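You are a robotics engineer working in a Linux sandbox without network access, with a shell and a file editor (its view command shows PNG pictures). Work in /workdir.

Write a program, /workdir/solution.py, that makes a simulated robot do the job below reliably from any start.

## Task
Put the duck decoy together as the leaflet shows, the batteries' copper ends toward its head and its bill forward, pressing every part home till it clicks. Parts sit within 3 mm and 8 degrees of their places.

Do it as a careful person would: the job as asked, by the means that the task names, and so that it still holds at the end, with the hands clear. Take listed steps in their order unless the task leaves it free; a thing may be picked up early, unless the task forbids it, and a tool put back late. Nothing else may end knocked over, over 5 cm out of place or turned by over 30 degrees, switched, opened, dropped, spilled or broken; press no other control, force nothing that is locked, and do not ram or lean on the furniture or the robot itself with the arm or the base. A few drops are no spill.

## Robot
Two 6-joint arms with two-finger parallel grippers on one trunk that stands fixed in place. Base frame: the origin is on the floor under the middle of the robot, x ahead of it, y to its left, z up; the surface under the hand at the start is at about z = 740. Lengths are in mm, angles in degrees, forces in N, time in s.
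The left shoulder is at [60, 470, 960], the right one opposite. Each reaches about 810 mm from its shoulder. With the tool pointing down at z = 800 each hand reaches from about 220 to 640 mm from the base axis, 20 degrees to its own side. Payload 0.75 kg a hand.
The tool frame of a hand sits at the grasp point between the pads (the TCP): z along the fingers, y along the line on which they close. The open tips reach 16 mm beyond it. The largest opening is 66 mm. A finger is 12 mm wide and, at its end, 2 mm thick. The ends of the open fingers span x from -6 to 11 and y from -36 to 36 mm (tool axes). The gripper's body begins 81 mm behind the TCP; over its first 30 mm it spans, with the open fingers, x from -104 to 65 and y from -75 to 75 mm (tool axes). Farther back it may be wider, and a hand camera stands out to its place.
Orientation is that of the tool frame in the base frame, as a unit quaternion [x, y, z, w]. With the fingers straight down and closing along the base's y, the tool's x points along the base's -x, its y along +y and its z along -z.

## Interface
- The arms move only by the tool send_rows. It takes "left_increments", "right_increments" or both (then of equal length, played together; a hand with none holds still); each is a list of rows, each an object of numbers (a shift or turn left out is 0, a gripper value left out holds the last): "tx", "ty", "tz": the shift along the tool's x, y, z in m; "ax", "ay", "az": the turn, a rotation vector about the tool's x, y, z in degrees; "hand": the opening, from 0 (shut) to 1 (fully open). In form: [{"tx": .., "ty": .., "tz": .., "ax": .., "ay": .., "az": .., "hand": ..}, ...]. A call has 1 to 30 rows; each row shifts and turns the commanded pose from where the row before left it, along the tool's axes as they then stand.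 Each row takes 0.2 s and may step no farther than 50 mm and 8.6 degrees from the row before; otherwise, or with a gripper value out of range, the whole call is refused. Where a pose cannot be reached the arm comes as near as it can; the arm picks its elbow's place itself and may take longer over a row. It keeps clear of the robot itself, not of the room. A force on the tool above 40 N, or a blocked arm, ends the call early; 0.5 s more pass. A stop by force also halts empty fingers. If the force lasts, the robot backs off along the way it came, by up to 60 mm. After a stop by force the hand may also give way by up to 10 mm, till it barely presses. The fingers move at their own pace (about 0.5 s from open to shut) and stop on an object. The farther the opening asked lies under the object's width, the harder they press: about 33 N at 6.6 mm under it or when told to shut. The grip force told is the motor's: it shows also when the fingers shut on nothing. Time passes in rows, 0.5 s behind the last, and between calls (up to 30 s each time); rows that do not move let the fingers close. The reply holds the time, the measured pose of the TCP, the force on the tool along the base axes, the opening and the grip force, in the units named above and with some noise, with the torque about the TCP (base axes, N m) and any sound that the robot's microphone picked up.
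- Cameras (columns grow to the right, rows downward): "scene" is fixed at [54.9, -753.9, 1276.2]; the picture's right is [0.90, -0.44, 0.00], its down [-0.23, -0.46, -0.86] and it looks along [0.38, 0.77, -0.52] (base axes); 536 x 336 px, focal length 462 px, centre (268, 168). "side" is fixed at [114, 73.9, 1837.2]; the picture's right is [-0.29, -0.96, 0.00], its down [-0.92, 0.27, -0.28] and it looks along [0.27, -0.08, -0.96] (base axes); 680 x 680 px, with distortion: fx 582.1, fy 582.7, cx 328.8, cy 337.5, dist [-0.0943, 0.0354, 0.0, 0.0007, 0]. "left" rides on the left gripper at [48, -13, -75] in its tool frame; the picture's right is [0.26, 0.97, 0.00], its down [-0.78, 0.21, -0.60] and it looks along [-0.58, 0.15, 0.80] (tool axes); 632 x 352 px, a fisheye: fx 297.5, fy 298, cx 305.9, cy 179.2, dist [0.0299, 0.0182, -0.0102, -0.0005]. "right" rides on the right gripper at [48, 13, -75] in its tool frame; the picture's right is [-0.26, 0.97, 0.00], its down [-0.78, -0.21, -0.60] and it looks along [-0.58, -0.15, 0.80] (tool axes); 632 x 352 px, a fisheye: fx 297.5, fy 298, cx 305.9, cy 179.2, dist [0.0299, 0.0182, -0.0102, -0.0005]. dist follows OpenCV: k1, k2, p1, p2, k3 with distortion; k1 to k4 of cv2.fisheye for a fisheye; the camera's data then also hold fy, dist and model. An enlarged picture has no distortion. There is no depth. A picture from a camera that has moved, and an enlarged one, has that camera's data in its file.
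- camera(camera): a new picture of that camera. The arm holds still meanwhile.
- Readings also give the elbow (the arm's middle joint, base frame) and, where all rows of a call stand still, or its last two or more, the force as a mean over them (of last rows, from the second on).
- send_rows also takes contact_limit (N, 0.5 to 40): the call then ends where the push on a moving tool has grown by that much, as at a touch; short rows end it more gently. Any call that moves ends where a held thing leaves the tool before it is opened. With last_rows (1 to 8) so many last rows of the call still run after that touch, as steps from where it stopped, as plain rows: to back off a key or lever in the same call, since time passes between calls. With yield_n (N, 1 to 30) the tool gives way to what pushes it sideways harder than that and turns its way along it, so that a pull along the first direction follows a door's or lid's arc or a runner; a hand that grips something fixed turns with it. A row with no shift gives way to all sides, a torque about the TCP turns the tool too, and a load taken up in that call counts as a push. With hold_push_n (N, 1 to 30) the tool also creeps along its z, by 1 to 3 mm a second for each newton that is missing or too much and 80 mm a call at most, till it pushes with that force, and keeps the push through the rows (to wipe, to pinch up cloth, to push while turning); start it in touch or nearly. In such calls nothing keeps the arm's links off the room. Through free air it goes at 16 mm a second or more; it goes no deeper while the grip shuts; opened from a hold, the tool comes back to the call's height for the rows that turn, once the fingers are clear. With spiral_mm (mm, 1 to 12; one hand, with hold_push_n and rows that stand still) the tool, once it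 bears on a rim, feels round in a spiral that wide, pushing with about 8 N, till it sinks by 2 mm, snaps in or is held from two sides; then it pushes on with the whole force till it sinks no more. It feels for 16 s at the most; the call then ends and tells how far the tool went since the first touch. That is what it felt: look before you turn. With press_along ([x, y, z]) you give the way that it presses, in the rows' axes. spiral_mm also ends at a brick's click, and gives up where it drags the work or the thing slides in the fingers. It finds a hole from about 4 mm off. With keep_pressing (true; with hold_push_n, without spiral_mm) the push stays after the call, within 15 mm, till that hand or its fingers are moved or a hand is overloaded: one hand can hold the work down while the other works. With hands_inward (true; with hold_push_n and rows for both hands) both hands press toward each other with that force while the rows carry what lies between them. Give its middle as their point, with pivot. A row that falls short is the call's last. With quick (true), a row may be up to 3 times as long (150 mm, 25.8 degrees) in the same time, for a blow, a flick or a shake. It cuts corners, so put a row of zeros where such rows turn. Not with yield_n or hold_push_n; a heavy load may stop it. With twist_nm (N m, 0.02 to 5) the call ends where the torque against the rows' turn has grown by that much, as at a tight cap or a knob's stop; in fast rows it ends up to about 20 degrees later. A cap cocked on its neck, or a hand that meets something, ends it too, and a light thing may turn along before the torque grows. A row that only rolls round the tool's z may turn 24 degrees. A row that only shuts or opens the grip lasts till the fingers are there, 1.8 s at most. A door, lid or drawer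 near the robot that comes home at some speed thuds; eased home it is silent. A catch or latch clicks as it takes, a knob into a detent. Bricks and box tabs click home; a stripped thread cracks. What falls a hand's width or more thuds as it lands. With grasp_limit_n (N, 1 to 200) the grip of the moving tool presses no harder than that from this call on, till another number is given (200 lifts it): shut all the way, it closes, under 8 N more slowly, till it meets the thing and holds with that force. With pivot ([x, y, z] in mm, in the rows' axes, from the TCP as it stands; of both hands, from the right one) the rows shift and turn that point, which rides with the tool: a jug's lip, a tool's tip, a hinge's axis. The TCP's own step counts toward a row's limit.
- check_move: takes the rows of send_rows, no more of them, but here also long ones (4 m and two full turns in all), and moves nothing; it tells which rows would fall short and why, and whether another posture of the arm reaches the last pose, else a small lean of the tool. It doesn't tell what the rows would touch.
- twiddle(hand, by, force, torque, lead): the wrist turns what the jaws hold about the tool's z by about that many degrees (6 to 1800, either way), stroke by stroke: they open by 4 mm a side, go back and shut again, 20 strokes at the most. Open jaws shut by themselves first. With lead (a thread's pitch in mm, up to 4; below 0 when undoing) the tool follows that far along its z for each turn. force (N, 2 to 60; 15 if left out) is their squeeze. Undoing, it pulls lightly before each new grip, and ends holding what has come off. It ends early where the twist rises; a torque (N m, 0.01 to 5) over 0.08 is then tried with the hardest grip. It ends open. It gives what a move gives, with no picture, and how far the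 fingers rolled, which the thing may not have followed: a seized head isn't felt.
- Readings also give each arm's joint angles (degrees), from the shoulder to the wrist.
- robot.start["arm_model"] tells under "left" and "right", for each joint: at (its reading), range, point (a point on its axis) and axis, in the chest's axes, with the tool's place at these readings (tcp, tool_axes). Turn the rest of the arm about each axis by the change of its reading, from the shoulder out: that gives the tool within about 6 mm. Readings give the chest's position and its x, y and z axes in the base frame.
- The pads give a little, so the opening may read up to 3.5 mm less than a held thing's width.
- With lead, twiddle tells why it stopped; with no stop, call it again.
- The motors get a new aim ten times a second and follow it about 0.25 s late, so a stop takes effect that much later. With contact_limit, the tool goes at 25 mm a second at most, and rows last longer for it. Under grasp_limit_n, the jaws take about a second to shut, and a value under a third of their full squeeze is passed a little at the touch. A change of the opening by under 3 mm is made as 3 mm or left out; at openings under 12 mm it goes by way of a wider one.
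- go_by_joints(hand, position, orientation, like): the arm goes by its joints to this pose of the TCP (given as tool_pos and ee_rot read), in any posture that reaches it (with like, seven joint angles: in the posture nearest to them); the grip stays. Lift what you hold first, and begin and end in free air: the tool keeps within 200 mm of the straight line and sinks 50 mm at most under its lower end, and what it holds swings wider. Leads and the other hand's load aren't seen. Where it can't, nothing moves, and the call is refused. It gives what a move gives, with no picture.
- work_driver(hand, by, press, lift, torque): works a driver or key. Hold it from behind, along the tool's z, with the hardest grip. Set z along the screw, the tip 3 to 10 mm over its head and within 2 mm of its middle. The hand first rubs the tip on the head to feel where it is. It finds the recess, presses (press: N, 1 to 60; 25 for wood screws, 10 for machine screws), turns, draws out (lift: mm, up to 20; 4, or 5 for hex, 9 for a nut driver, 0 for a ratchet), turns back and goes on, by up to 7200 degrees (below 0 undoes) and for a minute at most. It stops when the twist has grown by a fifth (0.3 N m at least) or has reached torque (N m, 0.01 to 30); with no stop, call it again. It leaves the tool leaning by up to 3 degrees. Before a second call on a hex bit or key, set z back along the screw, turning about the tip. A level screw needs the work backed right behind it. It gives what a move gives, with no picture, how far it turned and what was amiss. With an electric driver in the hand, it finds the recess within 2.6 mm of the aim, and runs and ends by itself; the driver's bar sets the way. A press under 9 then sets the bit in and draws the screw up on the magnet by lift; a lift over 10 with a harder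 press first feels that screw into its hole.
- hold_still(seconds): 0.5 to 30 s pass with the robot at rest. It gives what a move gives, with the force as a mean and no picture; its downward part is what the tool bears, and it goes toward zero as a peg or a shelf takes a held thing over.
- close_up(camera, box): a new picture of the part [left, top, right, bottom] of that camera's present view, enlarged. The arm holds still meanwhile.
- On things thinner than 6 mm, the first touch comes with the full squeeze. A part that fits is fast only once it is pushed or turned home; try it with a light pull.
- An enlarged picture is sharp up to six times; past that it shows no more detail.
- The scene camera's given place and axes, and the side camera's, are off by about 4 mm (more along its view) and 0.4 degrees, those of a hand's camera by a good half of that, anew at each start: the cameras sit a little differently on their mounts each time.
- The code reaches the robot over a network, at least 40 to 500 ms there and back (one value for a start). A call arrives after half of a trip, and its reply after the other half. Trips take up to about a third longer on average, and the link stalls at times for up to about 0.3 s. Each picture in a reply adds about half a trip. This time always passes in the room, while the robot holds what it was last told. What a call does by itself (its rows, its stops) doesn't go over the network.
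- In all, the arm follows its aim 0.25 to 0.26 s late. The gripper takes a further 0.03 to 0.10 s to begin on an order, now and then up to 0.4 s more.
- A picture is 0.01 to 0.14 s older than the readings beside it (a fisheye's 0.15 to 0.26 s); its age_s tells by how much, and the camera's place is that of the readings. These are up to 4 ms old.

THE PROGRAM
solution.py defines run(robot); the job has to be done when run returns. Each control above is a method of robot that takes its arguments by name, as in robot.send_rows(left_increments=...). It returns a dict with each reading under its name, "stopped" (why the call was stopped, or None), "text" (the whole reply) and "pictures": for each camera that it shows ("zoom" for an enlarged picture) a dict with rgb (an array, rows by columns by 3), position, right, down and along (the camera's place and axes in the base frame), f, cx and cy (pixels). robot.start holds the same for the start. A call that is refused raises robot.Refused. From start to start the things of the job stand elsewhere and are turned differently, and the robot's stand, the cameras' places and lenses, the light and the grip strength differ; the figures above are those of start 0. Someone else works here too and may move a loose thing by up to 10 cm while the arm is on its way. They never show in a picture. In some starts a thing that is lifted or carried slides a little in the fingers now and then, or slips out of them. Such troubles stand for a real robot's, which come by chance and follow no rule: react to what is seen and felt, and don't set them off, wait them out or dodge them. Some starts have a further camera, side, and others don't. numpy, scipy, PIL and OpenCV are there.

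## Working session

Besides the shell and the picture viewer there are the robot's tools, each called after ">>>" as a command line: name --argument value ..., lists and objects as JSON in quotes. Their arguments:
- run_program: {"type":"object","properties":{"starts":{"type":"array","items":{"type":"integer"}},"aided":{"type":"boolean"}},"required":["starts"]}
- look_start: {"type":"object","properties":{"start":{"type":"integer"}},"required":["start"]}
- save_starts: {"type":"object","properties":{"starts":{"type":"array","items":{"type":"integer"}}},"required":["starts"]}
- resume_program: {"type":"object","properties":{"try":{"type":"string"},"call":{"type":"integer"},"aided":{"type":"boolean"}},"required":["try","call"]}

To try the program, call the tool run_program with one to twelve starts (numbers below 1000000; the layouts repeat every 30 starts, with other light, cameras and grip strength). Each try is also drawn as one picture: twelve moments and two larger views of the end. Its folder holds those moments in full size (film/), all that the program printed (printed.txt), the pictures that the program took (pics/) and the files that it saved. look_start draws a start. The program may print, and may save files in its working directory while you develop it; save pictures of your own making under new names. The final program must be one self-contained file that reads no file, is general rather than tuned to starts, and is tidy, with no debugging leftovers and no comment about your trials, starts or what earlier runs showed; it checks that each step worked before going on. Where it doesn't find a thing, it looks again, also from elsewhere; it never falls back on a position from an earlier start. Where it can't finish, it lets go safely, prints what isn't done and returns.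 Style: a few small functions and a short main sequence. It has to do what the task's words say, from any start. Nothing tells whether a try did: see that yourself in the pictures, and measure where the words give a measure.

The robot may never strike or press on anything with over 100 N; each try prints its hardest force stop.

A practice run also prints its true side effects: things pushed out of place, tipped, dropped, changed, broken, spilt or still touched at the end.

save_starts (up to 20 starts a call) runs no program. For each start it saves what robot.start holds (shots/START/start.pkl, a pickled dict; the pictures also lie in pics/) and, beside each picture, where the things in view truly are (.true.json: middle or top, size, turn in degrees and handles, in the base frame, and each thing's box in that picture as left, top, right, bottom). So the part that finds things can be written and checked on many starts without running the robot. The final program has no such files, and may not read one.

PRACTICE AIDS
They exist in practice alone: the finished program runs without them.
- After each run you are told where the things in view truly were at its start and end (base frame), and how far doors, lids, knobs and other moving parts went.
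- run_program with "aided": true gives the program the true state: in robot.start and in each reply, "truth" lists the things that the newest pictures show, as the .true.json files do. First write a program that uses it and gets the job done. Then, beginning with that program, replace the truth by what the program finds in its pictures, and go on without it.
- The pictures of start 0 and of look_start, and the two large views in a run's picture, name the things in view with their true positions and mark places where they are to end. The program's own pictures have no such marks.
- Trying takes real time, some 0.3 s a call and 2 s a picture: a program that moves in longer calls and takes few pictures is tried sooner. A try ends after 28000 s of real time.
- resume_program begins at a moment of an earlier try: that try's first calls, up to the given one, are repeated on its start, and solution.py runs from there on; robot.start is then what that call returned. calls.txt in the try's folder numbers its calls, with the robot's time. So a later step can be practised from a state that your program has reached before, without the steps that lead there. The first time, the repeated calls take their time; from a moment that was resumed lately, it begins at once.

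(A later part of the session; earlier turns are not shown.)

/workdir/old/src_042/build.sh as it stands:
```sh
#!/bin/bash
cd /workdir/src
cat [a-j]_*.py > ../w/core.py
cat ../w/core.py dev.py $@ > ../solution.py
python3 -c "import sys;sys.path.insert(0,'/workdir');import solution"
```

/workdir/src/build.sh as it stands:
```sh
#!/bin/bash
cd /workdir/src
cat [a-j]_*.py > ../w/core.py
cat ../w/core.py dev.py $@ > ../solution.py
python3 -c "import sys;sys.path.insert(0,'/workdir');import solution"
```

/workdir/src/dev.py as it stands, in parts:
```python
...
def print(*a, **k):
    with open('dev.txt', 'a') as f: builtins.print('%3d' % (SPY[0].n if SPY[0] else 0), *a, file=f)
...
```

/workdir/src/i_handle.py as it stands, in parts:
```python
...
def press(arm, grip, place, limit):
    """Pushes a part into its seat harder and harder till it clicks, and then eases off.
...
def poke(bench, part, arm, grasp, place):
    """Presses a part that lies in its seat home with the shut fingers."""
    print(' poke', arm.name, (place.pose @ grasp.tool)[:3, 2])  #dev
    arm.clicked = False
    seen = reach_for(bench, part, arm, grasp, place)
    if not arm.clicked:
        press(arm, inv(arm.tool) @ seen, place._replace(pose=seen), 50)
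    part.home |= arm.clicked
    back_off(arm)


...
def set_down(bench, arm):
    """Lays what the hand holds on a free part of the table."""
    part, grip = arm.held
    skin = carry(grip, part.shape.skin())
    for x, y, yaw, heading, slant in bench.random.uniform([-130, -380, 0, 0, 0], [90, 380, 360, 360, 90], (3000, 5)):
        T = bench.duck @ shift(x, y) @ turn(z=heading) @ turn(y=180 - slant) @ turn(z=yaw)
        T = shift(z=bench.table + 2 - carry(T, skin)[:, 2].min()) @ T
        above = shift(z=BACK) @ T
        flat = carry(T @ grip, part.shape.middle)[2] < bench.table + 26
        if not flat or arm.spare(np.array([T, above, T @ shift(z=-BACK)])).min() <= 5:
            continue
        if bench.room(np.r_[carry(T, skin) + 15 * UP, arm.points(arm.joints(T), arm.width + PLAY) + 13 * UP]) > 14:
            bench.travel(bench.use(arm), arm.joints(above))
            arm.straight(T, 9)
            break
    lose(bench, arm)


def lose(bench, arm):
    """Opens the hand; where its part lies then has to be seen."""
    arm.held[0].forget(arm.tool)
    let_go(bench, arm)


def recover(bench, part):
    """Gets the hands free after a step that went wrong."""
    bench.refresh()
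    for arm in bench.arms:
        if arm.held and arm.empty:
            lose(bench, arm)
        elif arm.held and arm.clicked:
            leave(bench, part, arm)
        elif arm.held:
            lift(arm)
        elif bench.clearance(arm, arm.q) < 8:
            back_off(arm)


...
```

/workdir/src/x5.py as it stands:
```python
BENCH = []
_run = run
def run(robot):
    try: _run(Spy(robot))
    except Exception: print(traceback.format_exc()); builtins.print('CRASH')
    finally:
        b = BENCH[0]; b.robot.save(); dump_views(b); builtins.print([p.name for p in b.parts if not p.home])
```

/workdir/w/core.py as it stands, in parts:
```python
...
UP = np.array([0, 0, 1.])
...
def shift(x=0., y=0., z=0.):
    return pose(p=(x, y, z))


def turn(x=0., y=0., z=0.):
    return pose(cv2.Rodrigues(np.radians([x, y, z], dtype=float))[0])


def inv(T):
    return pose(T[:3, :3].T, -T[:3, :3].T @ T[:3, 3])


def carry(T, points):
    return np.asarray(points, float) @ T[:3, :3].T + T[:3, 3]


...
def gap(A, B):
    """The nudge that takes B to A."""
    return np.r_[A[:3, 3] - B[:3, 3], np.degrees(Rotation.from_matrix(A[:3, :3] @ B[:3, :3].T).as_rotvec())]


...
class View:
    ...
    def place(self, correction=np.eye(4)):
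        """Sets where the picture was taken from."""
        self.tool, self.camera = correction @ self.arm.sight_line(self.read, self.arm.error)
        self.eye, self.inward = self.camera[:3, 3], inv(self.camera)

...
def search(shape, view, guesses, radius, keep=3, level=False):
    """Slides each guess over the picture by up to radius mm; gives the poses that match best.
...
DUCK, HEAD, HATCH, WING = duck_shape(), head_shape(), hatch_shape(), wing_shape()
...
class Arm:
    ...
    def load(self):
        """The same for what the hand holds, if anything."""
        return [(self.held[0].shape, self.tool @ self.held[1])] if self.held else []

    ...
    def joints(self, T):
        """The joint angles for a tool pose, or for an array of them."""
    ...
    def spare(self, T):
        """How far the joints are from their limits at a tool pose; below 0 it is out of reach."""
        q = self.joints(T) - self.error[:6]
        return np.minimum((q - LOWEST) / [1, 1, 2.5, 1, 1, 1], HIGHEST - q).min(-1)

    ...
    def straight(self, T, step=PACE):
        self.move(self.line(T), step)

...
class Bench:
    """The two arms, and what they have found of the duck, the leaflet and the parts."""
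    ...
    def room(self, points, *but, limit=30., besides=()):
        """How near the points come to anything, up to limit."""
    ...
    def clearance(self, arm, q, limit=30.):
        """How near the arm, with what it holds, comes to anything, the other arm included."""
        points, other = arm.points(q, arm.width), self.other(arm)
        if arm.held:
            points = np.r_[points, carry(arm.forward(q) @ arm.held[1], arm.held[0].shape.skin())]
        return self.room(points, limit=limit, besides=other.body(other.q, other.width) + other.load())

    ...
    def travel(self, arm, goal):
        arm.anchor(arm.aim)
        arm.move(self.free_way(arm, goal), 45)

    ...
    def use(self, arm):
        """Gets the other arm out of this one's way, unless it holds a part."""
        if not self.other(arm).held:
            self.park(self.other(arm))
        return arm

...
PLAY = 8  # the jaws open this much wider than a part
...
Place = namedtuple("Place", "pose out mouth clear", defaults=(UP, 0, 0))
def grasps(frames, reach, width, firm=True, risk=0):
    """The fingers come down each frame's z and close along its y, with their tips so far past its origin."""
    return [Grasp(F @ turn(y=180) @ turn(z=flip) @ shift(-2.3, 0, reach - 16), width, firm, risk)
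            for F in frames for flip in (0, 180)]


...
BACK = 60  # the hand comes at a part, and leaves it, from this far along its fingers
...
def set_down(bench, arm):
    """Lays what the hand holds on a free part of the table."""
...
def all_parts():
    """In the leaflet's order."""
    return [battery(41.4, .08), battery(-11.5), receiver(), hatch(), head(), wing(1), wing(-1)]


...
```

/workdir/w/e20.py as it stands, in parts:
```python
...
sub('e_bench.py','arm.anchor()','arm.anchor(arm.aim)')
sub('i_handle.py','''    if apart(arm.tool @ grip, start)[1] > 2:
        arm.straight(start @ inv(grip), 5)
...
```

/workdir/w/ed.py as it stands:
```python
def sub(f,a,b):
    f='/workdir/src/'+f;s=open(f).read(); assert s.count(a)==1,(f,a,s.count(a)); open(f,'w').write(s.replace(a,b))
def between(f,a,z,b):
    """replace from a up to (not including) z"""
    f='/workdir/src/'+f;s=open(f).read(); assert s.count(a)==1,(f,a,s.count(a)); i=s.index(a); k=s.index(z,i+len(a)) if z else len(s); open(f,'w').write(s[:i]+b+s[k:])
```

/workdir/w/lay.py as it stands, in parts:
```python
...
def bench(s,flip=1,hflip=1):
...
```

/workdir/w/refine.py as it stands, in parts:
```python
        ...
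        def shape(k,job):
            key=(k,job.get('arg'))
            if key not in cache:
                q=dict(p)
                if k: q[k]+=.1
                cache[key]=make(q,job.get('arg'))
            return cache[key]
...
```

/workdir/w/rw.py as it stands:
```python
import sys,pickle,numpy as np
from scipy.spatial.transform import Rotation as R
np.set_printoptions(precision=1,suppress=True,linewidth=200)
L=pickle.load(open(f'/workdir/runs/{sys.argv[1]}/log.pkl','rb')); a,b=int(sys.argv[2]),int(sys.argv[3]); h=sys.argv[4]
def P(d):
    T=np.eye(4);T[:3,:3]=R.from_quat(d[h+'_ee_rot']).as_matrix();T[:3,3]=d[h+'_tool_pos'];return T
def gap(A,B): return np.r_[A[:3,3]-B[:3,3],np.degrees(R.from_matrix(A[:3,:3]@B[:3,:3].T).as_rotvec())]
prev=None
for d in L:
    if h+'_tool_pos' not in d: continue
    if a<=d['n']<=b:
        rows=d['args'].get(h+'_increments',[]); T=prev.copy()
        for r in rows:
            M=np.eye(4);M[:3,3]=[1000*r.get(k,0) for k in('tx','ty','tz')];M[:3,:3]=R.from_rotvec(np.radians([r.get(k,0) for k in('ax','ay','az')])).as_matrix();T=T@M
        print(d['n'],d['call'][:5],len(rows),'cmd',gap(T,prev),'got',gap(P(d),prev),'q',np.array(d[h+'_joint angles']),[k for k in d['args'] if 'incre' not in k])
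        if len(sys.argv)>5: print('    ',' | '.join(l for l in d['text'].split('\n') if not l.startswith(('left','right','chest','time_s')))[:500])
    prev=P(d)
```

```bash
cd /workdir; python3 w/sm.py 044 | cut -c1-520; awk '/STATE s4/,/STATE s5/' runs/044_start105/dev.txt | tr -s ' ' | cut -c1-170 | grep -vE 'back|opened|settle'; echo; grep -B6 -A6 'force\|contact' runs/044_start106/dev.txt | tr -s ' ' | cut -c1-170 | head -30
```

```text
044_start102  | s0:87 TR50 HL26 I I [143 battery caught on its way in] I snap>14  | s1:170 TL26 [175 battery is not where it should be] V181 TR50 HL26 I snap>8  | s2:236 TL26 HR14 HL26 I snap>14  | s3:305 TL12 I snap>20  | s4:342 TR35 HL41 I poke snap>20  | s5:411 TL15 I f snap>0 f  | s6:447 TR15 HL4 HR15 I f [517 wing caught on its way in] I snap> f  | calls 540 real 1043 s robot 1187.1
044_start103  | s0:93 TR26 HL26 I snap>8  | s1:145 TR26 [152 battery is not where it should be] V156 TR50 [172 right arm : held thing left tool; comm] V179 TR50 HL26 I snap>0  | s2:236 TL26 HR25 HL26 I snap>8  | s3:306 TL47 [317 left arm : held thing left tool; comma] V324 TL47 I poke snap>14  | s4:377 TR35 HL41 I poke snap>20  | s5:456 TL15 I f snap>14  | s6:494 TR15 HL4 HR15 I f f snap>14  | calls 588 real 1031 s robot 1122.9
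044_start104  | s0:88 TR50 HL26 I snap>  | s1:144 TR50 HL26 I [189 battery caught on its way in] I snap>0  | s2:211 TL26 HR14 HL26 HR14 HL26 I snap>14  | s3:319 TL47 I snap>14  | s4:350 TR35 HL41 I f poke snap>20  | s5:423 TL15 I f snap>14  | s6:464 TR15 HL4 HR15 I snap>0 f  | calls 543 real 1029 s robot 1129.3
044_start105  | s0:87 TR26 I snap>8  | s1:122 TR26 I snap>8  | s2:158 TL25 HR26 I poke snap>8  | s3:226 TL47 I f f poke snap>14  | s4:280 TR35 I f [315 head caught on its way in] HL15 [320 right arm : arm was blocked; commanded] HL15 HR35 I poke snap>20  | s5:401 TR15 I snap>0 f  | s6:438 TR15 HL4 HR15 I f snap>20  | calls 522 real 947 s robot 1042.7
044_start106  | s0:108 TR26 HL26 I snap>  | s1:160 TR26 HL26 I snap>  | s2:216 TL26 HR14 HL26 [254 receiver is not as it was seen before] HL26 [260 receiver has slid in fingers] HL26 [268 receiver is not as it was seen before] HL26 [274 receiver has slid in fingers] [285 right arm : force on tool passed its l] V288 TR14 HL26 I snap>14  | s3:352 TL47 I snap>14  | s4:384 TL35 I f poke snap>20  | s5:434 TL15 I snap>0 f  | s6:472 TR15 HL4 HR15 I snap> f  | calls 554 real 1075 s robot 1265.1
044_start107  | s0:86 TR26 I snap>  | s1:123 TR26 I snap>8  | s2:161 TL25 HR26 HL25 HR26 I snap>0 f  | s3:250 TL47 I f poke snap>20  | s4:303 TR35 HL35 I poke snap>20  | s5:374 TL15 I snap>0 f  | s6:415 TR15 HL4 HR15 I f snap>  | calls 500 real 986 s robot 1125.4
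044_start108  | s0:91 TR26 I thud stop104 [105 right arm : held thing left tool; comm] V112 TR26 I snap>  | s1:145 TR26 I snap>14  | s2:182 TL25 w0.0/25@192 [195 fingers missed receiver] V199 TL25 HR26 I f snap>14  | s3:261 TL47 I [279 left arm : held thing left tool; comma] V286 TL47 I poke snap>14  | s4:336 TR15 HL35 I poke [399 head is not as it was seen before] TR35 [404 head is not as it was seen before] TR15 [410 head is not as it was seen before] TL35 I poke snap>20  | s5:464 TL15 I f snap>14  | s6:501 TR15 
044_start109  | s0:93 TR50 HL26 I snap>  | s1:145 TR26 HL26 I [192 battery caught on its way in] I snap>8  | s2:217 TL26 HR25 HL26 I f poke snap>8  | s3:300 TL47 I f poke snap>14  | s4:345 TL35 I f poke snap>20  | s5:395 TL15 I f snap>14  | s6:433 TR15 HL4 HR15 I f snap>20  | calls 508 real 993 s robot 1063.4
280 STATE s4 call 280 time 569.9 real 513
281 head 31 R35[-0.1 0.6 -0.8] R35[ 0.7 -0.7 -0.3] [ 386.5 -336.4 757.9]
286 look head [ 2.7 -0.8 0.5 -0.1 -1. -0.1] 0.95 240
289 at grasp [-0.1 0.1 0.4 0. 0.2 -0.1] [-0.2 0. 1.9]
290 width 35.1 35 [-0.1 0.6 0.1 0. 0.2 -0.1] [ 0.7 -0.2 7. ]
292 in hand [ 0. 1. 1.7 -4.8 0. 2. ] 0.87 152 slid [ 0. 1. 1.7 -4. 0.1 2.3] 0.86 154
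293 head 3 held R36[ 0.6 -0.7 -0.3] [ 522.3 -160. 868. ]
296 in hand [-0. -0. -0. 0. -0.1 -0.1] 0.77 151 slid [-0.1 -0. 0. -2. -0.3 -0.9] 0.80 149
296 wide [ 0.1 -0.3 0. 0.3 -0.2 6.7] 0.80 148 False
296 duck [ 0.4 1.1 -0.3 -0. 0. 0.1] 0.81 103
299 duck [0. 0. 0. 0. 0. 0.] 0.00 0
302 duck [0. 0. 0. 0. 0. 0.] 0.00 0
305 duck [0. 0. 0. 0. 0. 0.] 0.00 0
305 wide [-3.2 6.7 -2.5 5.1 2.2 4.7] 0.59 270 False
305 second [-3.2 6.7 -2.5 5.1 2.2 4.6] 2 0.59 270
312 above [-0.2 0. -0.4 -0.2 0.2 -0.4] F [0.8 1.4 1. ]
313 in 10 [-1. -0.8 2.9 -0.2 0.4 -0.6] F [-1.5 1. 4.7] 34.9 False
314 ** None stopped in row 3 (right hand): it sank and bears again, or is held fro [[0.2, 7.5, -10.3]]
315 felt [-0.6 6.8 2.9 0. -2. 0.6] F [-1.2 -0.9 0.3] 34.4 False
315 the head caught on its way in
317 head 40 held L15[ 0.1 -1. -0. ] R41[-0. 0.9 -0.4] R41[ 0.7 -0. -0.7] [478. 18.9 915.2]
319 ** None stopped in row 7 (right hand): the arm was blocked; the commanded pose []
320 the right arm was stopped: stopped in row 7 (right hand): the arm was blocked; the commanded pose is now the measured one
321 head 39 held L15[-0.4 -0.8 -0.4] R35[ 0.1 0.8 -0.6] R35[ 0.5 -0.5 -0.6] [432.3 45.5 917.2]
324 in hand [-4.6 -1.3 4.9 2.2 -3.9 -3.5] 0.88 145 slid [-4.7 -1.4 5. 1.8 -4. -3.6] 0.88 147
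328 wide [-2.8 0.4 2.2 -5.6 3.6 -2.7] 0.81 151 False
328 look head [-2. 1.7 2.1 -3.4 2.3 -1.7] 0.72 160
330 at grasp [-0.6 1.9 -1.6 0.1 0.3 -0.2] [-0.5 0.4 1.5]
331 width 12.2 15 [-0.1 1.3 -0.9 -0.5 0.3 0.1] [ 1.1 -0.7 2.9]
336 in hand [ 0.5 -0.7 0.7 -0.5 1.4 -1. ] 0.86 37 slid [ 0.5 -0.6 1. 0. 1.4 -1. ] 0.89 36
337 head 17 held R35[-0. 0.6 -0.8] R35[ 0.7 -0.4 -0.6] [445.2 -5.3 888.3]
343 in hand [-0.2 -0.6 -0.2 0.5 0.9 0.3] 0.89 37 slid [-0.1 -0.6 -0.6 0.2 1.2 0.3] 0.86 37
347 look head [ 1.3 -1.1 1.6 -2.2 -0.5 2.2] 0.81 259
351 at grasp [ 1. -0.4 -1.2 -0. 0.1 0.1] [-3.5 -3.1 -1. ]
352 width 34.5 35 [ 1.6 0.3 -0.4 -0. 0.2 0.1] [-2.6 -4.1 0.7]
357 in hand [ 0.6 0.4 -0.9 1.8 -0.1 1.4] 0.85 150 slid [ 0.6 0.4 -1. -0. -0.1 0.2] 0.86 144
358 head 2 held R35[ 0.7 -0.4 -0.6] [ 522.3 -160. 868. ]
365 in hand [-0.1 -0.1 0.2 -0.1 0.1 0.1] 0.77 144 slid [-0.2 -0.1 0.4 0.3 -0. 0.5] 0.77 144
365 wide [ 0.3 -0.3 -0.1 0.2 -0.1 -0.8] 0.77 143 False
365 duck [-0.4 1. 0.4 -0. -0. 0.1] 0.95 102
368 duck [-0.6 0.2 0.8 -0.1 -0.1 0. ] 0.91 85
368 wide [ 0. 0.1 0. -0.6 0.4 7.9] 0.53 251 False
368 second [ 0.1 0.1 0. -0.5 0.4 6.9] 2 0.53 251
373 above [ 0.3 0.4 2.1 -0. -0.2 -0. ] F [-2.3 -2.1 -1.2]
374 in 10 [ 1.3 -0.8 1.2 -0.3 -0.4 0.1] F [1.1 0.8 2.1] 34.5 False
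375 in 4 [ 1.6 -0.5 5.4 -0.1 -0.6 -0.2] F [-0.8 -2.1 7.2] 34.5 False
376 in -2 [ 1.5 -0.8 7.2 0. -0.6 -0.1] F [-3. -1.7 7.9] 34.6 False
377 press 8 [ 1.7 -0.9 4.3 -0.3 -0.6 0.3] F [0.3 2.4 9.6] 34.6 False [0. 0. 0.]
378 press 14 [ 1.9 -0.8 3.4 -0.4 -0.5 0.6] F [-1.4 0.3 14.4] 34.6 False [-0. 0. 0.]
379 press 20 [ 2.1 -0.8 2.4 -0.4 -0.3 0.6] F [ 1. 1.2 19. ] 34.6 False [-0. -0. 0.]
380 press 4 [ 1.9 -0.8 2.7 -0.4 -0.3 0.7] F [-1.5 -1.4 9. ] 34.6 False [-0. -0. 0.]
383 poke right [ 0. 0.3 -1. ]
387 wide [-2.1 1.1 1.5 0.3 -0.6 -7.1] 0.73 197 False
387 look head [-2.2 1.1 1.7 0.3 -0.6 -7.5] 0.74 197
392 at grasp [ 1. -0.4 0.4 0.1 -0.2 -0.1] [ 0.1 -0.6 5.4]
393 press 8 [ 0.5 1.4 -0.6 0.4 -0.1 -0.1] F [-0.5 1.1 12.8] 0.0 False [0. 0. 0.]
394 press 14 [-0. 1. -0.6 0.2 -0. -0.1] F [ 3.7 2.8 15.1] 0.0 False [-0.4 -1.2 0. ]
395 press 20 [-1.1 -0.9 -1. 0. 0. -0.1] F [ 2.7 1.6 18.8] 0.0 False [-0.4 -1.9 0. ]
396 ** snap None []
396 press 26 [-1.4 -2.3 -4.5 -0.3 0.2 -0.2] F [-1.7 -0.3 22. ] 0.0 True [ 0.6 -1.3 0. ]
397 press 0 [-1. -1.9 -3.3 -0.2 0. -0.1] F [-2.2 -1.6 -0.4] 0.0 True [ 0.6 -1.3 0. ]
401 wide [-0.3 -0.5 0.3 0.3 -1.5 -7. ] 0.73 190 False
401 look head [-0.3 -0.5 0.4 0.3 -1.4 -7.2] 0.74 190
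401 STATE s5 call 401 time 802.1 real 734

274 label turned [ 0.4 1. -0.1 0. ] 1.00
274 in hand [ 0.7 0. 1.7 0.3 -3. -0.4] 0.26 35 slid [-1.1 5.5 4.7 0.1 3.1 -1.2] 1.00 29
274 the receiver has slid in the fingers
279 opened [ 0.7 0.6 -0.9]
280 back [-0.4 3.2 -9.8]
283 back [ 0.8 0.8 -8.6]
284 ** None stopped in row 7 (right hand): the force on the tool passed its limit []
285 the right arm was stopped: stopped in row 7 (right hand): the force on the tool passed its limit at 50 N (the readings are from after the stop); the commanded pose is
288 survey [ 11.4 -298. ] right
288 blob receiver [ 11.4 -294. -112. ] 0.89 0.75 28
291 near [ 14. -301.7 -114.4 -178.3 -16.4 2.4] 0.99 0.93 99
294 near [ 13.8 -300. -111.9 91.3 9.3 7.3] 0.98 0.96 98
297 near [ 13.4 -300.3 -115.3 178.2 17.9 1.6] 1.00 0.98 104
300 near [ 15. -300.3 -113.5 178.7 17.9 -0.1] 1.00 0.97 104
```

```bash
cd /workdir; awk '/STATE s2/,/STATE s3/' runs/044_start106/dev.txt | tr -s ' ' | cut -c1-170 | grep -vE 'settle' | sed -n '14,44p'; python3 w/rw.py 044_start106 275 286 right 1 | grep -v '^ *$'; python3 - <<'EOF'
import pickle,numpy as np
from scipy.spatial.transform import Rotation as R
np.set_printoptions(precision=2,suppress=True)
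for d in pickle.load(open('/workdir/runs/044_start106/log.pkl','rb')):
    if 276<=d['n']<=285 and 'right_tool_pos' in d: print(d['n'],d['right_tool_pos'],R.from_quat(d['right_ee_rot']).as_matrix()[:,2],R.from_quat(d['right_ee_rot']).as_matrix()[:,0],d['right_force'],d['right_elbow'])
EOF
```

```text
240 back [ 0.2 1.8 -9.5]
243 in hand [-0.1 -0.3 3.1 -0.5 0.5 0.1] 0.97 30 slid [-0.6 -0.4 4.4 -0.7 1.5 -0.5] 1.00 29
244 receiver 17 held L26[-0.3 -0.8 -0.5] L26[-0.3 0. -1. ] [369.5 -65.7 977. ]
250 in hand [-0.3 -0.2 1.5 -0.2 -0.2 -0.5] 1.00 28 slid [-0.6 -0.3 2.2 -0.4 0.1 -0.5] 1.00 29
254 wide [ 1. -4.5 -1. 3.6 -0.8 0.7] 0.55 175 False
254 look receiver [ 0.9 -1. 0.1 0.6 -1. 1.5] 0.58 191
254 label turned [ 0.5 0. -0.1 0. ] 0.96
254 the receiver is not as it was seen before
255 receiver 48 held L26[ 0.3 -0.3 -0.9] R25[0. 1. 0.3] L26[ 0.9 -0.4 -0.2] L26[-0.3 0. -1. ] [394.8 -70.1 853.6]
260 label turned [ 0.4 1. -0.1 0. ] 1.00
260 in hand [-0.6 0.8 -0. -0.5 1.8 0.1] 1.00 29 slid [-0.8 0.9 0.3 -0.7 2.5 -0.8] 1.00 30
260 the receiver has slid in the fingers
261 receiver 19 held L26[ 0. -1. -0.3] L26[ 0. -0. -1.] [430. -76.7 959.7]
264 in hand [-0.1 0. 0.4 0.5 1.3 0.1] 0.97 29 slid [-0.4 0. 0.8 0.3 2.8 -0.4] 1.00 30
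268 wide [-0.2 -6.2 3.5 4.4 -0.1 1.6] 0.54 199 False
268 look receiver [-0.2 -5.1 4.3 -1.8 0.3 1.5] 0.52 196
268 label turned [ 0.5 0. -0.1 0. ] 0.85
268 the receiver is not as it was seen before
269 receiver 50 held L26[-0.1 -1. -0.2] R25[-0.6 0.7 -0.2] L26[ 0.5 -0.4 -0.8] L26[-0.3 0. -1. ] [404.2 -78.3 958.2]
274 label turned [ 0.4 1. -0.1 0. ] 1.00
274 in hand [ 0.7 0. 1.7 0.3 -3. -0.4] 0.26 35 slid [-1.1 5.5 4.7 0.1 3.1 -1.2] 1.00 29
274 the receiver has slid in the fingers
279 opened [ 0.7 0.6 -0.9]
280 back [-0.4 3.2 -9.8]
283 back [ 0.8 0.8 -8.6]
284 ** None stopped in row 7 (right hand): the force on the tool passed its limit []
285 the right arm was stopped: stopped in row 7 (right hand): the force on the tool passed its limit at 50 N (the readings are from after the stop); the commanded pose is
288 survey [ 11.4 -298. ] right
288 blob receiver [ 11.4 -294. -112. ] 0.89 0.75 28
291 near [ 14. -301.7 -114.4 -178.3 -16.4 2.4] 0.99 0.93 99
294 near [ 13.8 -300. -111.9 91.3 9.3 7.3] 0.98 0.96 98
275 hold_ 0 cmd [0. 0. 0. 0. 0. 0.] got [ 0.3  0.2  0.9  0.1 -0.3  0.1] q [28.  33.5  0.  81.2 64.1 80.2 23.4] ['seconds']
276 go_by 0 cmd [0. 0. 0. 0. 0. 0.] got [ 0.   0.1  0.4 -0.  -0.1  0.1] q [28.  33.5  0.  81.2 64.1 80.1 23.3] ['hand', 'position', 'like', 'orientation']
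277 send_ 22 cmd [  29.5 -110.4 -136.   -70.7  -38.5  105.7] got [  35.3 -106.9 -117.6  -72.2  -40.5  103.8] q [ 53.3  52.3   0.   66.  -44.3  97.5  -8.7] []
278 send_ 16 cmd [  0.9  -0.9 -63.5   1.2   0.1  -0.7] got [ -1.1  -1.  -62.    0.7   0.1  -0.3] q [ 53.2  59.1   0.   65.  -43.5  92.8  -4.4] []
279 send_ 2 cmd [0. 0. 0. 0. 0. 0.] got [ 0.7  0.6 -0.9  0.3 -0.   0.1] q [ 53.1  59.2   0.   65.  -43.4  92.5  -4.3] []
280 send_ 3 cmd [-6.7  8.2  4.2  0.1  0.9  0.1] got [-4.9  7.8  4.3  0.2  0.6 -0.2] q [ 53.9  59.3   0.   63.5 -42.4  94.   -5.1] []
281 send_ 8 cmd [-12.9  37.6  32.    0.1  -0.3  -0.5] got [-12.8  35.9  30.2   0.1  -0.2  -0.7] q [ 57.   60.8   0.   53.7 -41.  102.2  -7.9] []
282 hold_ 0 cmd [0. 0. 0. 0. 0. 0.] got [-0.1  0.1 -0.1  0.   0.   0. ] q [ 57.   60.9   0.   53.7 -41.  102.3  -7.9] ['seconds']
283 send_ 3 cmd [-3.5  6.3  4.3  0.   0.2 -0.2] got [-3.1  5.8  5.5  0.1  0.5 -0.1] q [ 57.5  61.1   0.   51.8 -40.7 103.8  -8.8] []
284 send_ 9 cmd [-12.7  36.4  32.7   0.   -0.5  -0.9] got [-6.3  3.   9.9 -3.6  3.  -2.2] q [ 57.7  64.6   0.   44.2 -40.6 111.8 -13.3] []
     stops so far: 1, the hardest at 50 N | stopped in row 7 (right hand): the force on the tool passed its limit at 50 N (the readings are from after the stop); the commanded pose is now the measured one
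285 go_by 0 cmd [0. 0. 0. 0. 0. 0.] got [-0.3 -0.3 -0.8  0.1  0.1  0.1] q [ 57.7  64.6   0.   44.3 -40.5 111.6 -13.3] ['hand', 'position', 'like', 'orientation']
     stops so far: 1, the hardest at 50 N
286 go_by 0 cmd [0. 0. 0. 0. 0. 0.] got [ 0.   0.1  0.2  0.1 -0.1  0.1] q [ 57.7  64.6   0.   44.3 -40.5 111.6 -13.3] ['hand', 'position', 'like', 'orientation']
     stops so far: 1, the hardest at 50 N
276 [403.4, -86.9, 959.3] [-0.44  0.77 -0.46] [-0.77 -0.05  0.64] [1.6, 0.6, -2.0] [250.3, -368.9, 1176.9]
277 [438.7, -193.8, 841.7] [ 0.29 -0.77 -0.56] [-0.44 -0.63  0.64] [-2.3, -3.5, 0.5] [224.0, -251.1, 1096.0]
278 [437.6, -194.8, 779.7] [ 0.28 -0.77 -0.57] [-0.45 -0.63  0.63] [-2.8, -3.1, 1.1] [233.1, -238.8, 1063.0]
279 [438.3, -194.2, 778.8] [ 0.28 -0.77 -0.58] [-0.45 -0.64  0.63] [0.7, -0.1, 1.5] [233.1, -238.8, 1063.0]
280 [433.4, -186.4, 783.1] [ 0.27 -0.77 -0.58] [-0.44 -0.64  0.63] [-2.8, -3.8, 2.2] [230.1, -236.9, 1061.9]
281 [420.6, -150.5, 813.3] [ 0.27 -0.77 -0.58] [-0.45 -0.63  0.63] [-2.3, -3.0, 1.0] [219.0, -226.0, 1053.9]
282 [420.5, -150.4, 813.2] [ 0.27 -0.77 -0.58] [-0.45 -0.63  0.63] [-2.1, -1.6, 1.3] [219.0, -226.0, 1053.9]
283 [417.4, -144.6, 818.7] [ 0.26 -0.77 -0.59] [-0.45 -0.63  0.63] [-2.3, -5.0, 1.0] [216.9, -224.0, 1053.0]
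284 [411.1, -141.6, 828.6] [ 0.2  -0.81 -0.55] [-0.44 -0.58  0.69] [3.0, 4.1, -0.9] [219.1, -219.0, 1034.8]
285 [410.8, -141.9, 827.8] [ 0.2  -0.81 -0.55] [-0.43 -0.58  0.69] [0.6, -0.3, -0.8] [219.1, -219.0, 1034.8]
```

```bash
cd /workdir; cat > w/hy.py <<'EOF'
import sys,glob,re
for t in sys.argv[1:]:
  for f in sorted(glob.glob(f'/workdir/runs/{t}_start*/dev.txt')):
    s=open(f).read(); m=re.search(r'STATE s4.*STATE s5',s,re.S)
    if not m: continue
    s=re.sub(r' +',' ',m[0].replace('[ ','['))
    sec=re.findall(r'second \[([^\]]*)\] \d (\S+)',s)[-1]; looks=re.findall(r'look head \[([^\]]*)\] (\S+)',s)
    g=re.findall(r'head \d+ held (\w\d+)\[[^\]]*\] \[',s)[-1]
    print(f.split('/')[3][9:],g,'%s(%s)'%(sec[0].split()[5],sec[1]),looks[-2][0].split()[5],looks[-1][0].split()[5],end=' | ')
EOF
python3 w/hy.py 036 037 038 039 042 044
```

```text
62 L35 -0.1(0.54) 0. -0. | 65 L35 1.1(0.65) -0.4 -0.6 | 66 L35 2.4(0.75) -0.4 -0.6 | 68 L37 1.8(0.57) -2.3 -2.1 | 69 L36 7.6(0.77) -0.1 0. | 70 L39 0.1(0.72) -0. 0.1 | 71 L37 0.2(0.62) 0.4 -0.6 | 73 R36 -0.8(0.69) -1.2 -1. | 70 L39 0.6(0.65) -0.2 0.1 | 72 L39 1.7(0.56) -1.1 -0.9 | 74 L39 0.7(0.77) 0.3 0.2 | 75 R36 0.8(0.63) 0. -0.1 | 76 L36 0.(0.67) -0. 0.2 | 77 L36 0.(0.62) 0.4 0.4 | 78 L36 -0.1(0.56) -3.1 1.4 | 79 L39 -0.1(0.71) 0.6 0.8 | 81 L39 -2.(0.47) 0.4 0.1 | 82 L35 -0.6(0.71) 1.7 1.3 | 83 L39 0.(0.56) 2. 2.1 | 84 L36 -2.(0.51) 1.3 1. | 85 L39 -0.7(0.71) 0.8 0.7 | 86 L39 0.5(0.79) 0.3 -0.7 | 87 L39 0.6(0.75) -0. 0. | 88 L36 0.7(0.63) 1.2 0.3 | 89 L39 -0.1(0.77) -0. -0.1 | 90 R40 -1.4(0.68) 0.1 0.1 | 91 L39 1.6(0.62) -1.9 -0.9 | 92 L35 -1.8(0.75) -1. -1.2 | 93 R36 -2.3(0.49) -0.8 -0.5 | 94 L35 0.1(0.72) 1.1 0.8 | 95 L36 -0.1(0.68) -0.5 -0.2 | 100 L39 -0.3(0.70) -0.1 -0.5 | 101 L36 -1.3(0.57) 1.5 0. | 120 L39 0.3(0.58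) -0.3 -0.4 | 123 R39 4.(0.47) 1.3 1.4 | 96 L39 1.6(0.54) -1.3 -1.2 | 98 L35 -0.2(0.53) 1.5 1.3 | 99 L37 2.5(0.80) 0.5 0.8 | 102 L39 0.8(0.59) 0.3 0.2 | 103 L39 0.4(0.58) 0.1 -0.4 | 104 L39 -0.3(0.67) 0.1 -0.2 | 105 R35 6.9(0.53) -7.5 -7.2 | 106 L36 -0.1(0.61) 0.2 0.4 | 107 L36 1.3(0.63) 2.4 2.5 | 108 L35 -2.2(0.70) 2.6 0.4 | 109 L36 -0.2(0.63) -0.4 0. | 
```

```bash
cd /workdir/w; cat > e22.py <<'EOF'
from ed import *
sub('i_handle.py','''    """Presses a part that lies in its seat home with the shut fingers."""''','''    """Presses a part that lies in its seat home with the shut fingers, but not a head whose bill points aside."""''')
sub('i_handle.py','''    if not arm.clicked:
        press(arm, inv(arm.tool) @ seen, place._replace(pose=seen), 50)
''','''    if not arm.clicked and (part.shape is not HEAD or abs(gap(seen, bench.duck)[5]) < 4.5):
        press(arm, inv(arm.tool) @ seen, place._replace(pose=seen), 50)
''')
between('i_handle.py','        above = shift(z=BACK) @ T','    lose(bench, arm)','''        stops = np.array([shift(z=BACK) @ T, T, T @ shift(z=-BACK)])
        if carry(T @ grip, part.shape.middle)[2] > bench.table + 26 or arm.spare(stops).min() <= 5:
            continue
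        points = np.vstack([carry(T, skin)] + [arm.points(q, arm.width + PLAY) for q in arm.joints(stops)])
        if bench.room(np.r_[points + 15 * UP]) > 14 and points[len(skin):, 2].min() > bench.table + 1:
            bench.travel(bench.use(arm), arm.joints(stops[0]))
            arm.straight(T, 9)
            break
''')
sub('i_handle.py','bench.room(np.r_[points + 15 * UP])','bench.room(points + 15 * UP)')
sub('i_handle.py','''        elif bench.clearance(arm, arm.q) < 8:
''','''        elif bench.clearance(arm, arm.q) < bench.clearance(arm, arm.joints(arm.tool @ shift(z=-BACK)), 8):
''')
EOF
python3 e22.py; cd ../src; ./build.sh x5.py; awk 'length>120 && !/#dev$/' [a-j]_*.py; grep -n "def set_down" -A18 i_handle.py
```

```text
291:def set_down(bench, arm):
292-    """Lays what the hand holds on a free part of the table."""
293-    part, grip = arm.held
294-    skin = carry(grip, part.shape.skin())
295-    for x, y, yaw, heading, slant in bench.random.uniform([-130, -380, 0, 0, 0], [90, 380, 360, 360, 90], (3000, 5)):
296-        T = bench.duck @ shift(x, y) @ turn(z=heading) @ turn(y=180 - slant) @ turn(z=yaw)
297-        T = shift(z=bench.table + 2 - carry(T, skin)[:, 2].min()) @ T
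298-        stops = np.array([shift(z=BACK) @ T, T, T @ shift(z=-BACK)])
299-        if carry(T @ grip, part.shape.middle)[2] > bench.table + 26 or arm.spare(stops).min() <= 5:
300-            continue
301-        points = np.vstack([carry(T, skin)] + [arm.points(q, arm.width + PLAY) for q in arm.joints(stops)])
302-        if bench.room(points + 15 * UP) > 14 and points[len(skin):, 2].min() > bench.table + 1:
303-            bench.travel(bench.use(arm), arm.joints(stops[0]))
304-            arm.straight(T, 9)
305-            break
306-    lose(bench, arm)
307-
308-
309-def lose(bench, arm):
```

```bash
cd /workdir/w; export OMP_NUM_THREADS=1 OPENBLAS_NUM_THREADS=1; python3 - <<'EOF'
from ed import *
sub('i_handle.py','''        if bench.room(points + 15 * UP) > 14 and points[len(skin):, 2].min() > bench.table + 1:
''','''        raised = np.maximum(points, [-np.inf, -np.inf, bench.table + 15])
        if points[:, 2].min() > bench.table + 1 and bench.room(raised) > 14:
''')
EOF
cd ../src; ./build.sh x5.py; cd ../w; cat > t41.py <<'EOF'
from dv import *
import core,time
class Done(Exception): pass
for run in ('044_start106','044_start105','044_start102'):
    b=Bench(R,all_parts()); D=pickle.load(open(f'/workdir/runs/{run}/s0.pkl','rb')); b.duck,b.leaflet=D['duck'],D['leaflet']
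    for p,d in zip(b.parts,D['parts']): p.place=Place(*d['place'])
    def travel(arm,q): raise Done
    b.travel=travel; b.use=lambda a:a; core.lose=lambda *a:None
    out=[]
    for part in b.parts[1:6]:
        ok=0;t=time.time();keep=part.place;part.place=None
        for k in range(10):
            g=part.grasps[b.random.integers(len(part.grasps))]; arm=b.arms[k%2]; arm.held=part,inv(g.tool); arm.width=g.width
            try: set_down(b,arm)
            except Done: ok+=1
            arm.held=None
        part.place=keep; out.append((part.name,ok,round((time.time()-t)/10,1)))
    print(run,out)
EOF
python3 t41.py
```

```text
044_start106 [('battery', 10, 0.1), ('receiver', 10, 0.0), ('hatch', 8, 0.1), ('head', 9, 0.1), ('wing', 5, 0.2)]
044_start105 [('battery', 10, 0.1), ('receiver', 10, 0.1), ('hatch', 6, 0.2), ('head', 9, 0.1), ('wing', 6, 0.1)]
044_start102 [('battery', 9, 0.1), ('receiver', 10, 0.0), ('hatch', 6, 0.1), ('head', 9, 0.1), ('wing', 6, 0.2)]
```

```bash
cd /workdir/w; export OMP_NUM_THREADS=1 OPENBLAS_NUM_THREADS=1; python3 - <<'EOF'
from ed import *
between('i_handle.py','def set_down(bench, arm):','        points = np.vstack([carry(T, skin)]','''def set_down(bench, arm):
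    """Lays what the hand holds on a free part of the table, as flat as the grasp allows."""
    part, grip = arm.held
    skin = carry(grip, part.shape.skin())
    for height, _ in product((26, 40, 120), range(2000)):
        x, y, yaw, heading, slant = bench.random.uniform([-130, -380, 0, 0, 0], [90, 380, 360, 360, 90])
        T = bench.duck @ shift(x, y) @ turn(z=heading) @ turn(y=180 - slant) @ turn(z=yaw)
        T = shift(z=bench.table + 2 - carry(T, skin)[:, 2].min()) @ T
        stops = np.array([shift(z=BACK) @ T, T, T @ shift(z=-BACK)])
        if carry(T @ grip, part.shape.middle)[2] > bench.table + height or arm.spare(stops).min() <= 5:
            continue
''')
EOF
cd ../src; ./build.sh x5.py; cd ../w; python3 t41.py
```

```text
044_start106 [('battery', 10, 0.0), ('receiver', 10, 0.0), ('hatch', 10, 0.2), ('head', 10, 0.1), ('wing', 10, 0.2)]
044_start105 [('battery', 10, 0.0), ('receiver', 10, 0.0), ('hatch', 10, 0.4), ('head', 10, 0.1), ('wing', 10, 0.3)]
044_start102 [('battery', 10, 0.0), ('receiver', 10, 0.0), ('hatch', 10, 0.1), ('head', 10, 0.1), ('wing', 10, 0.3)]
```

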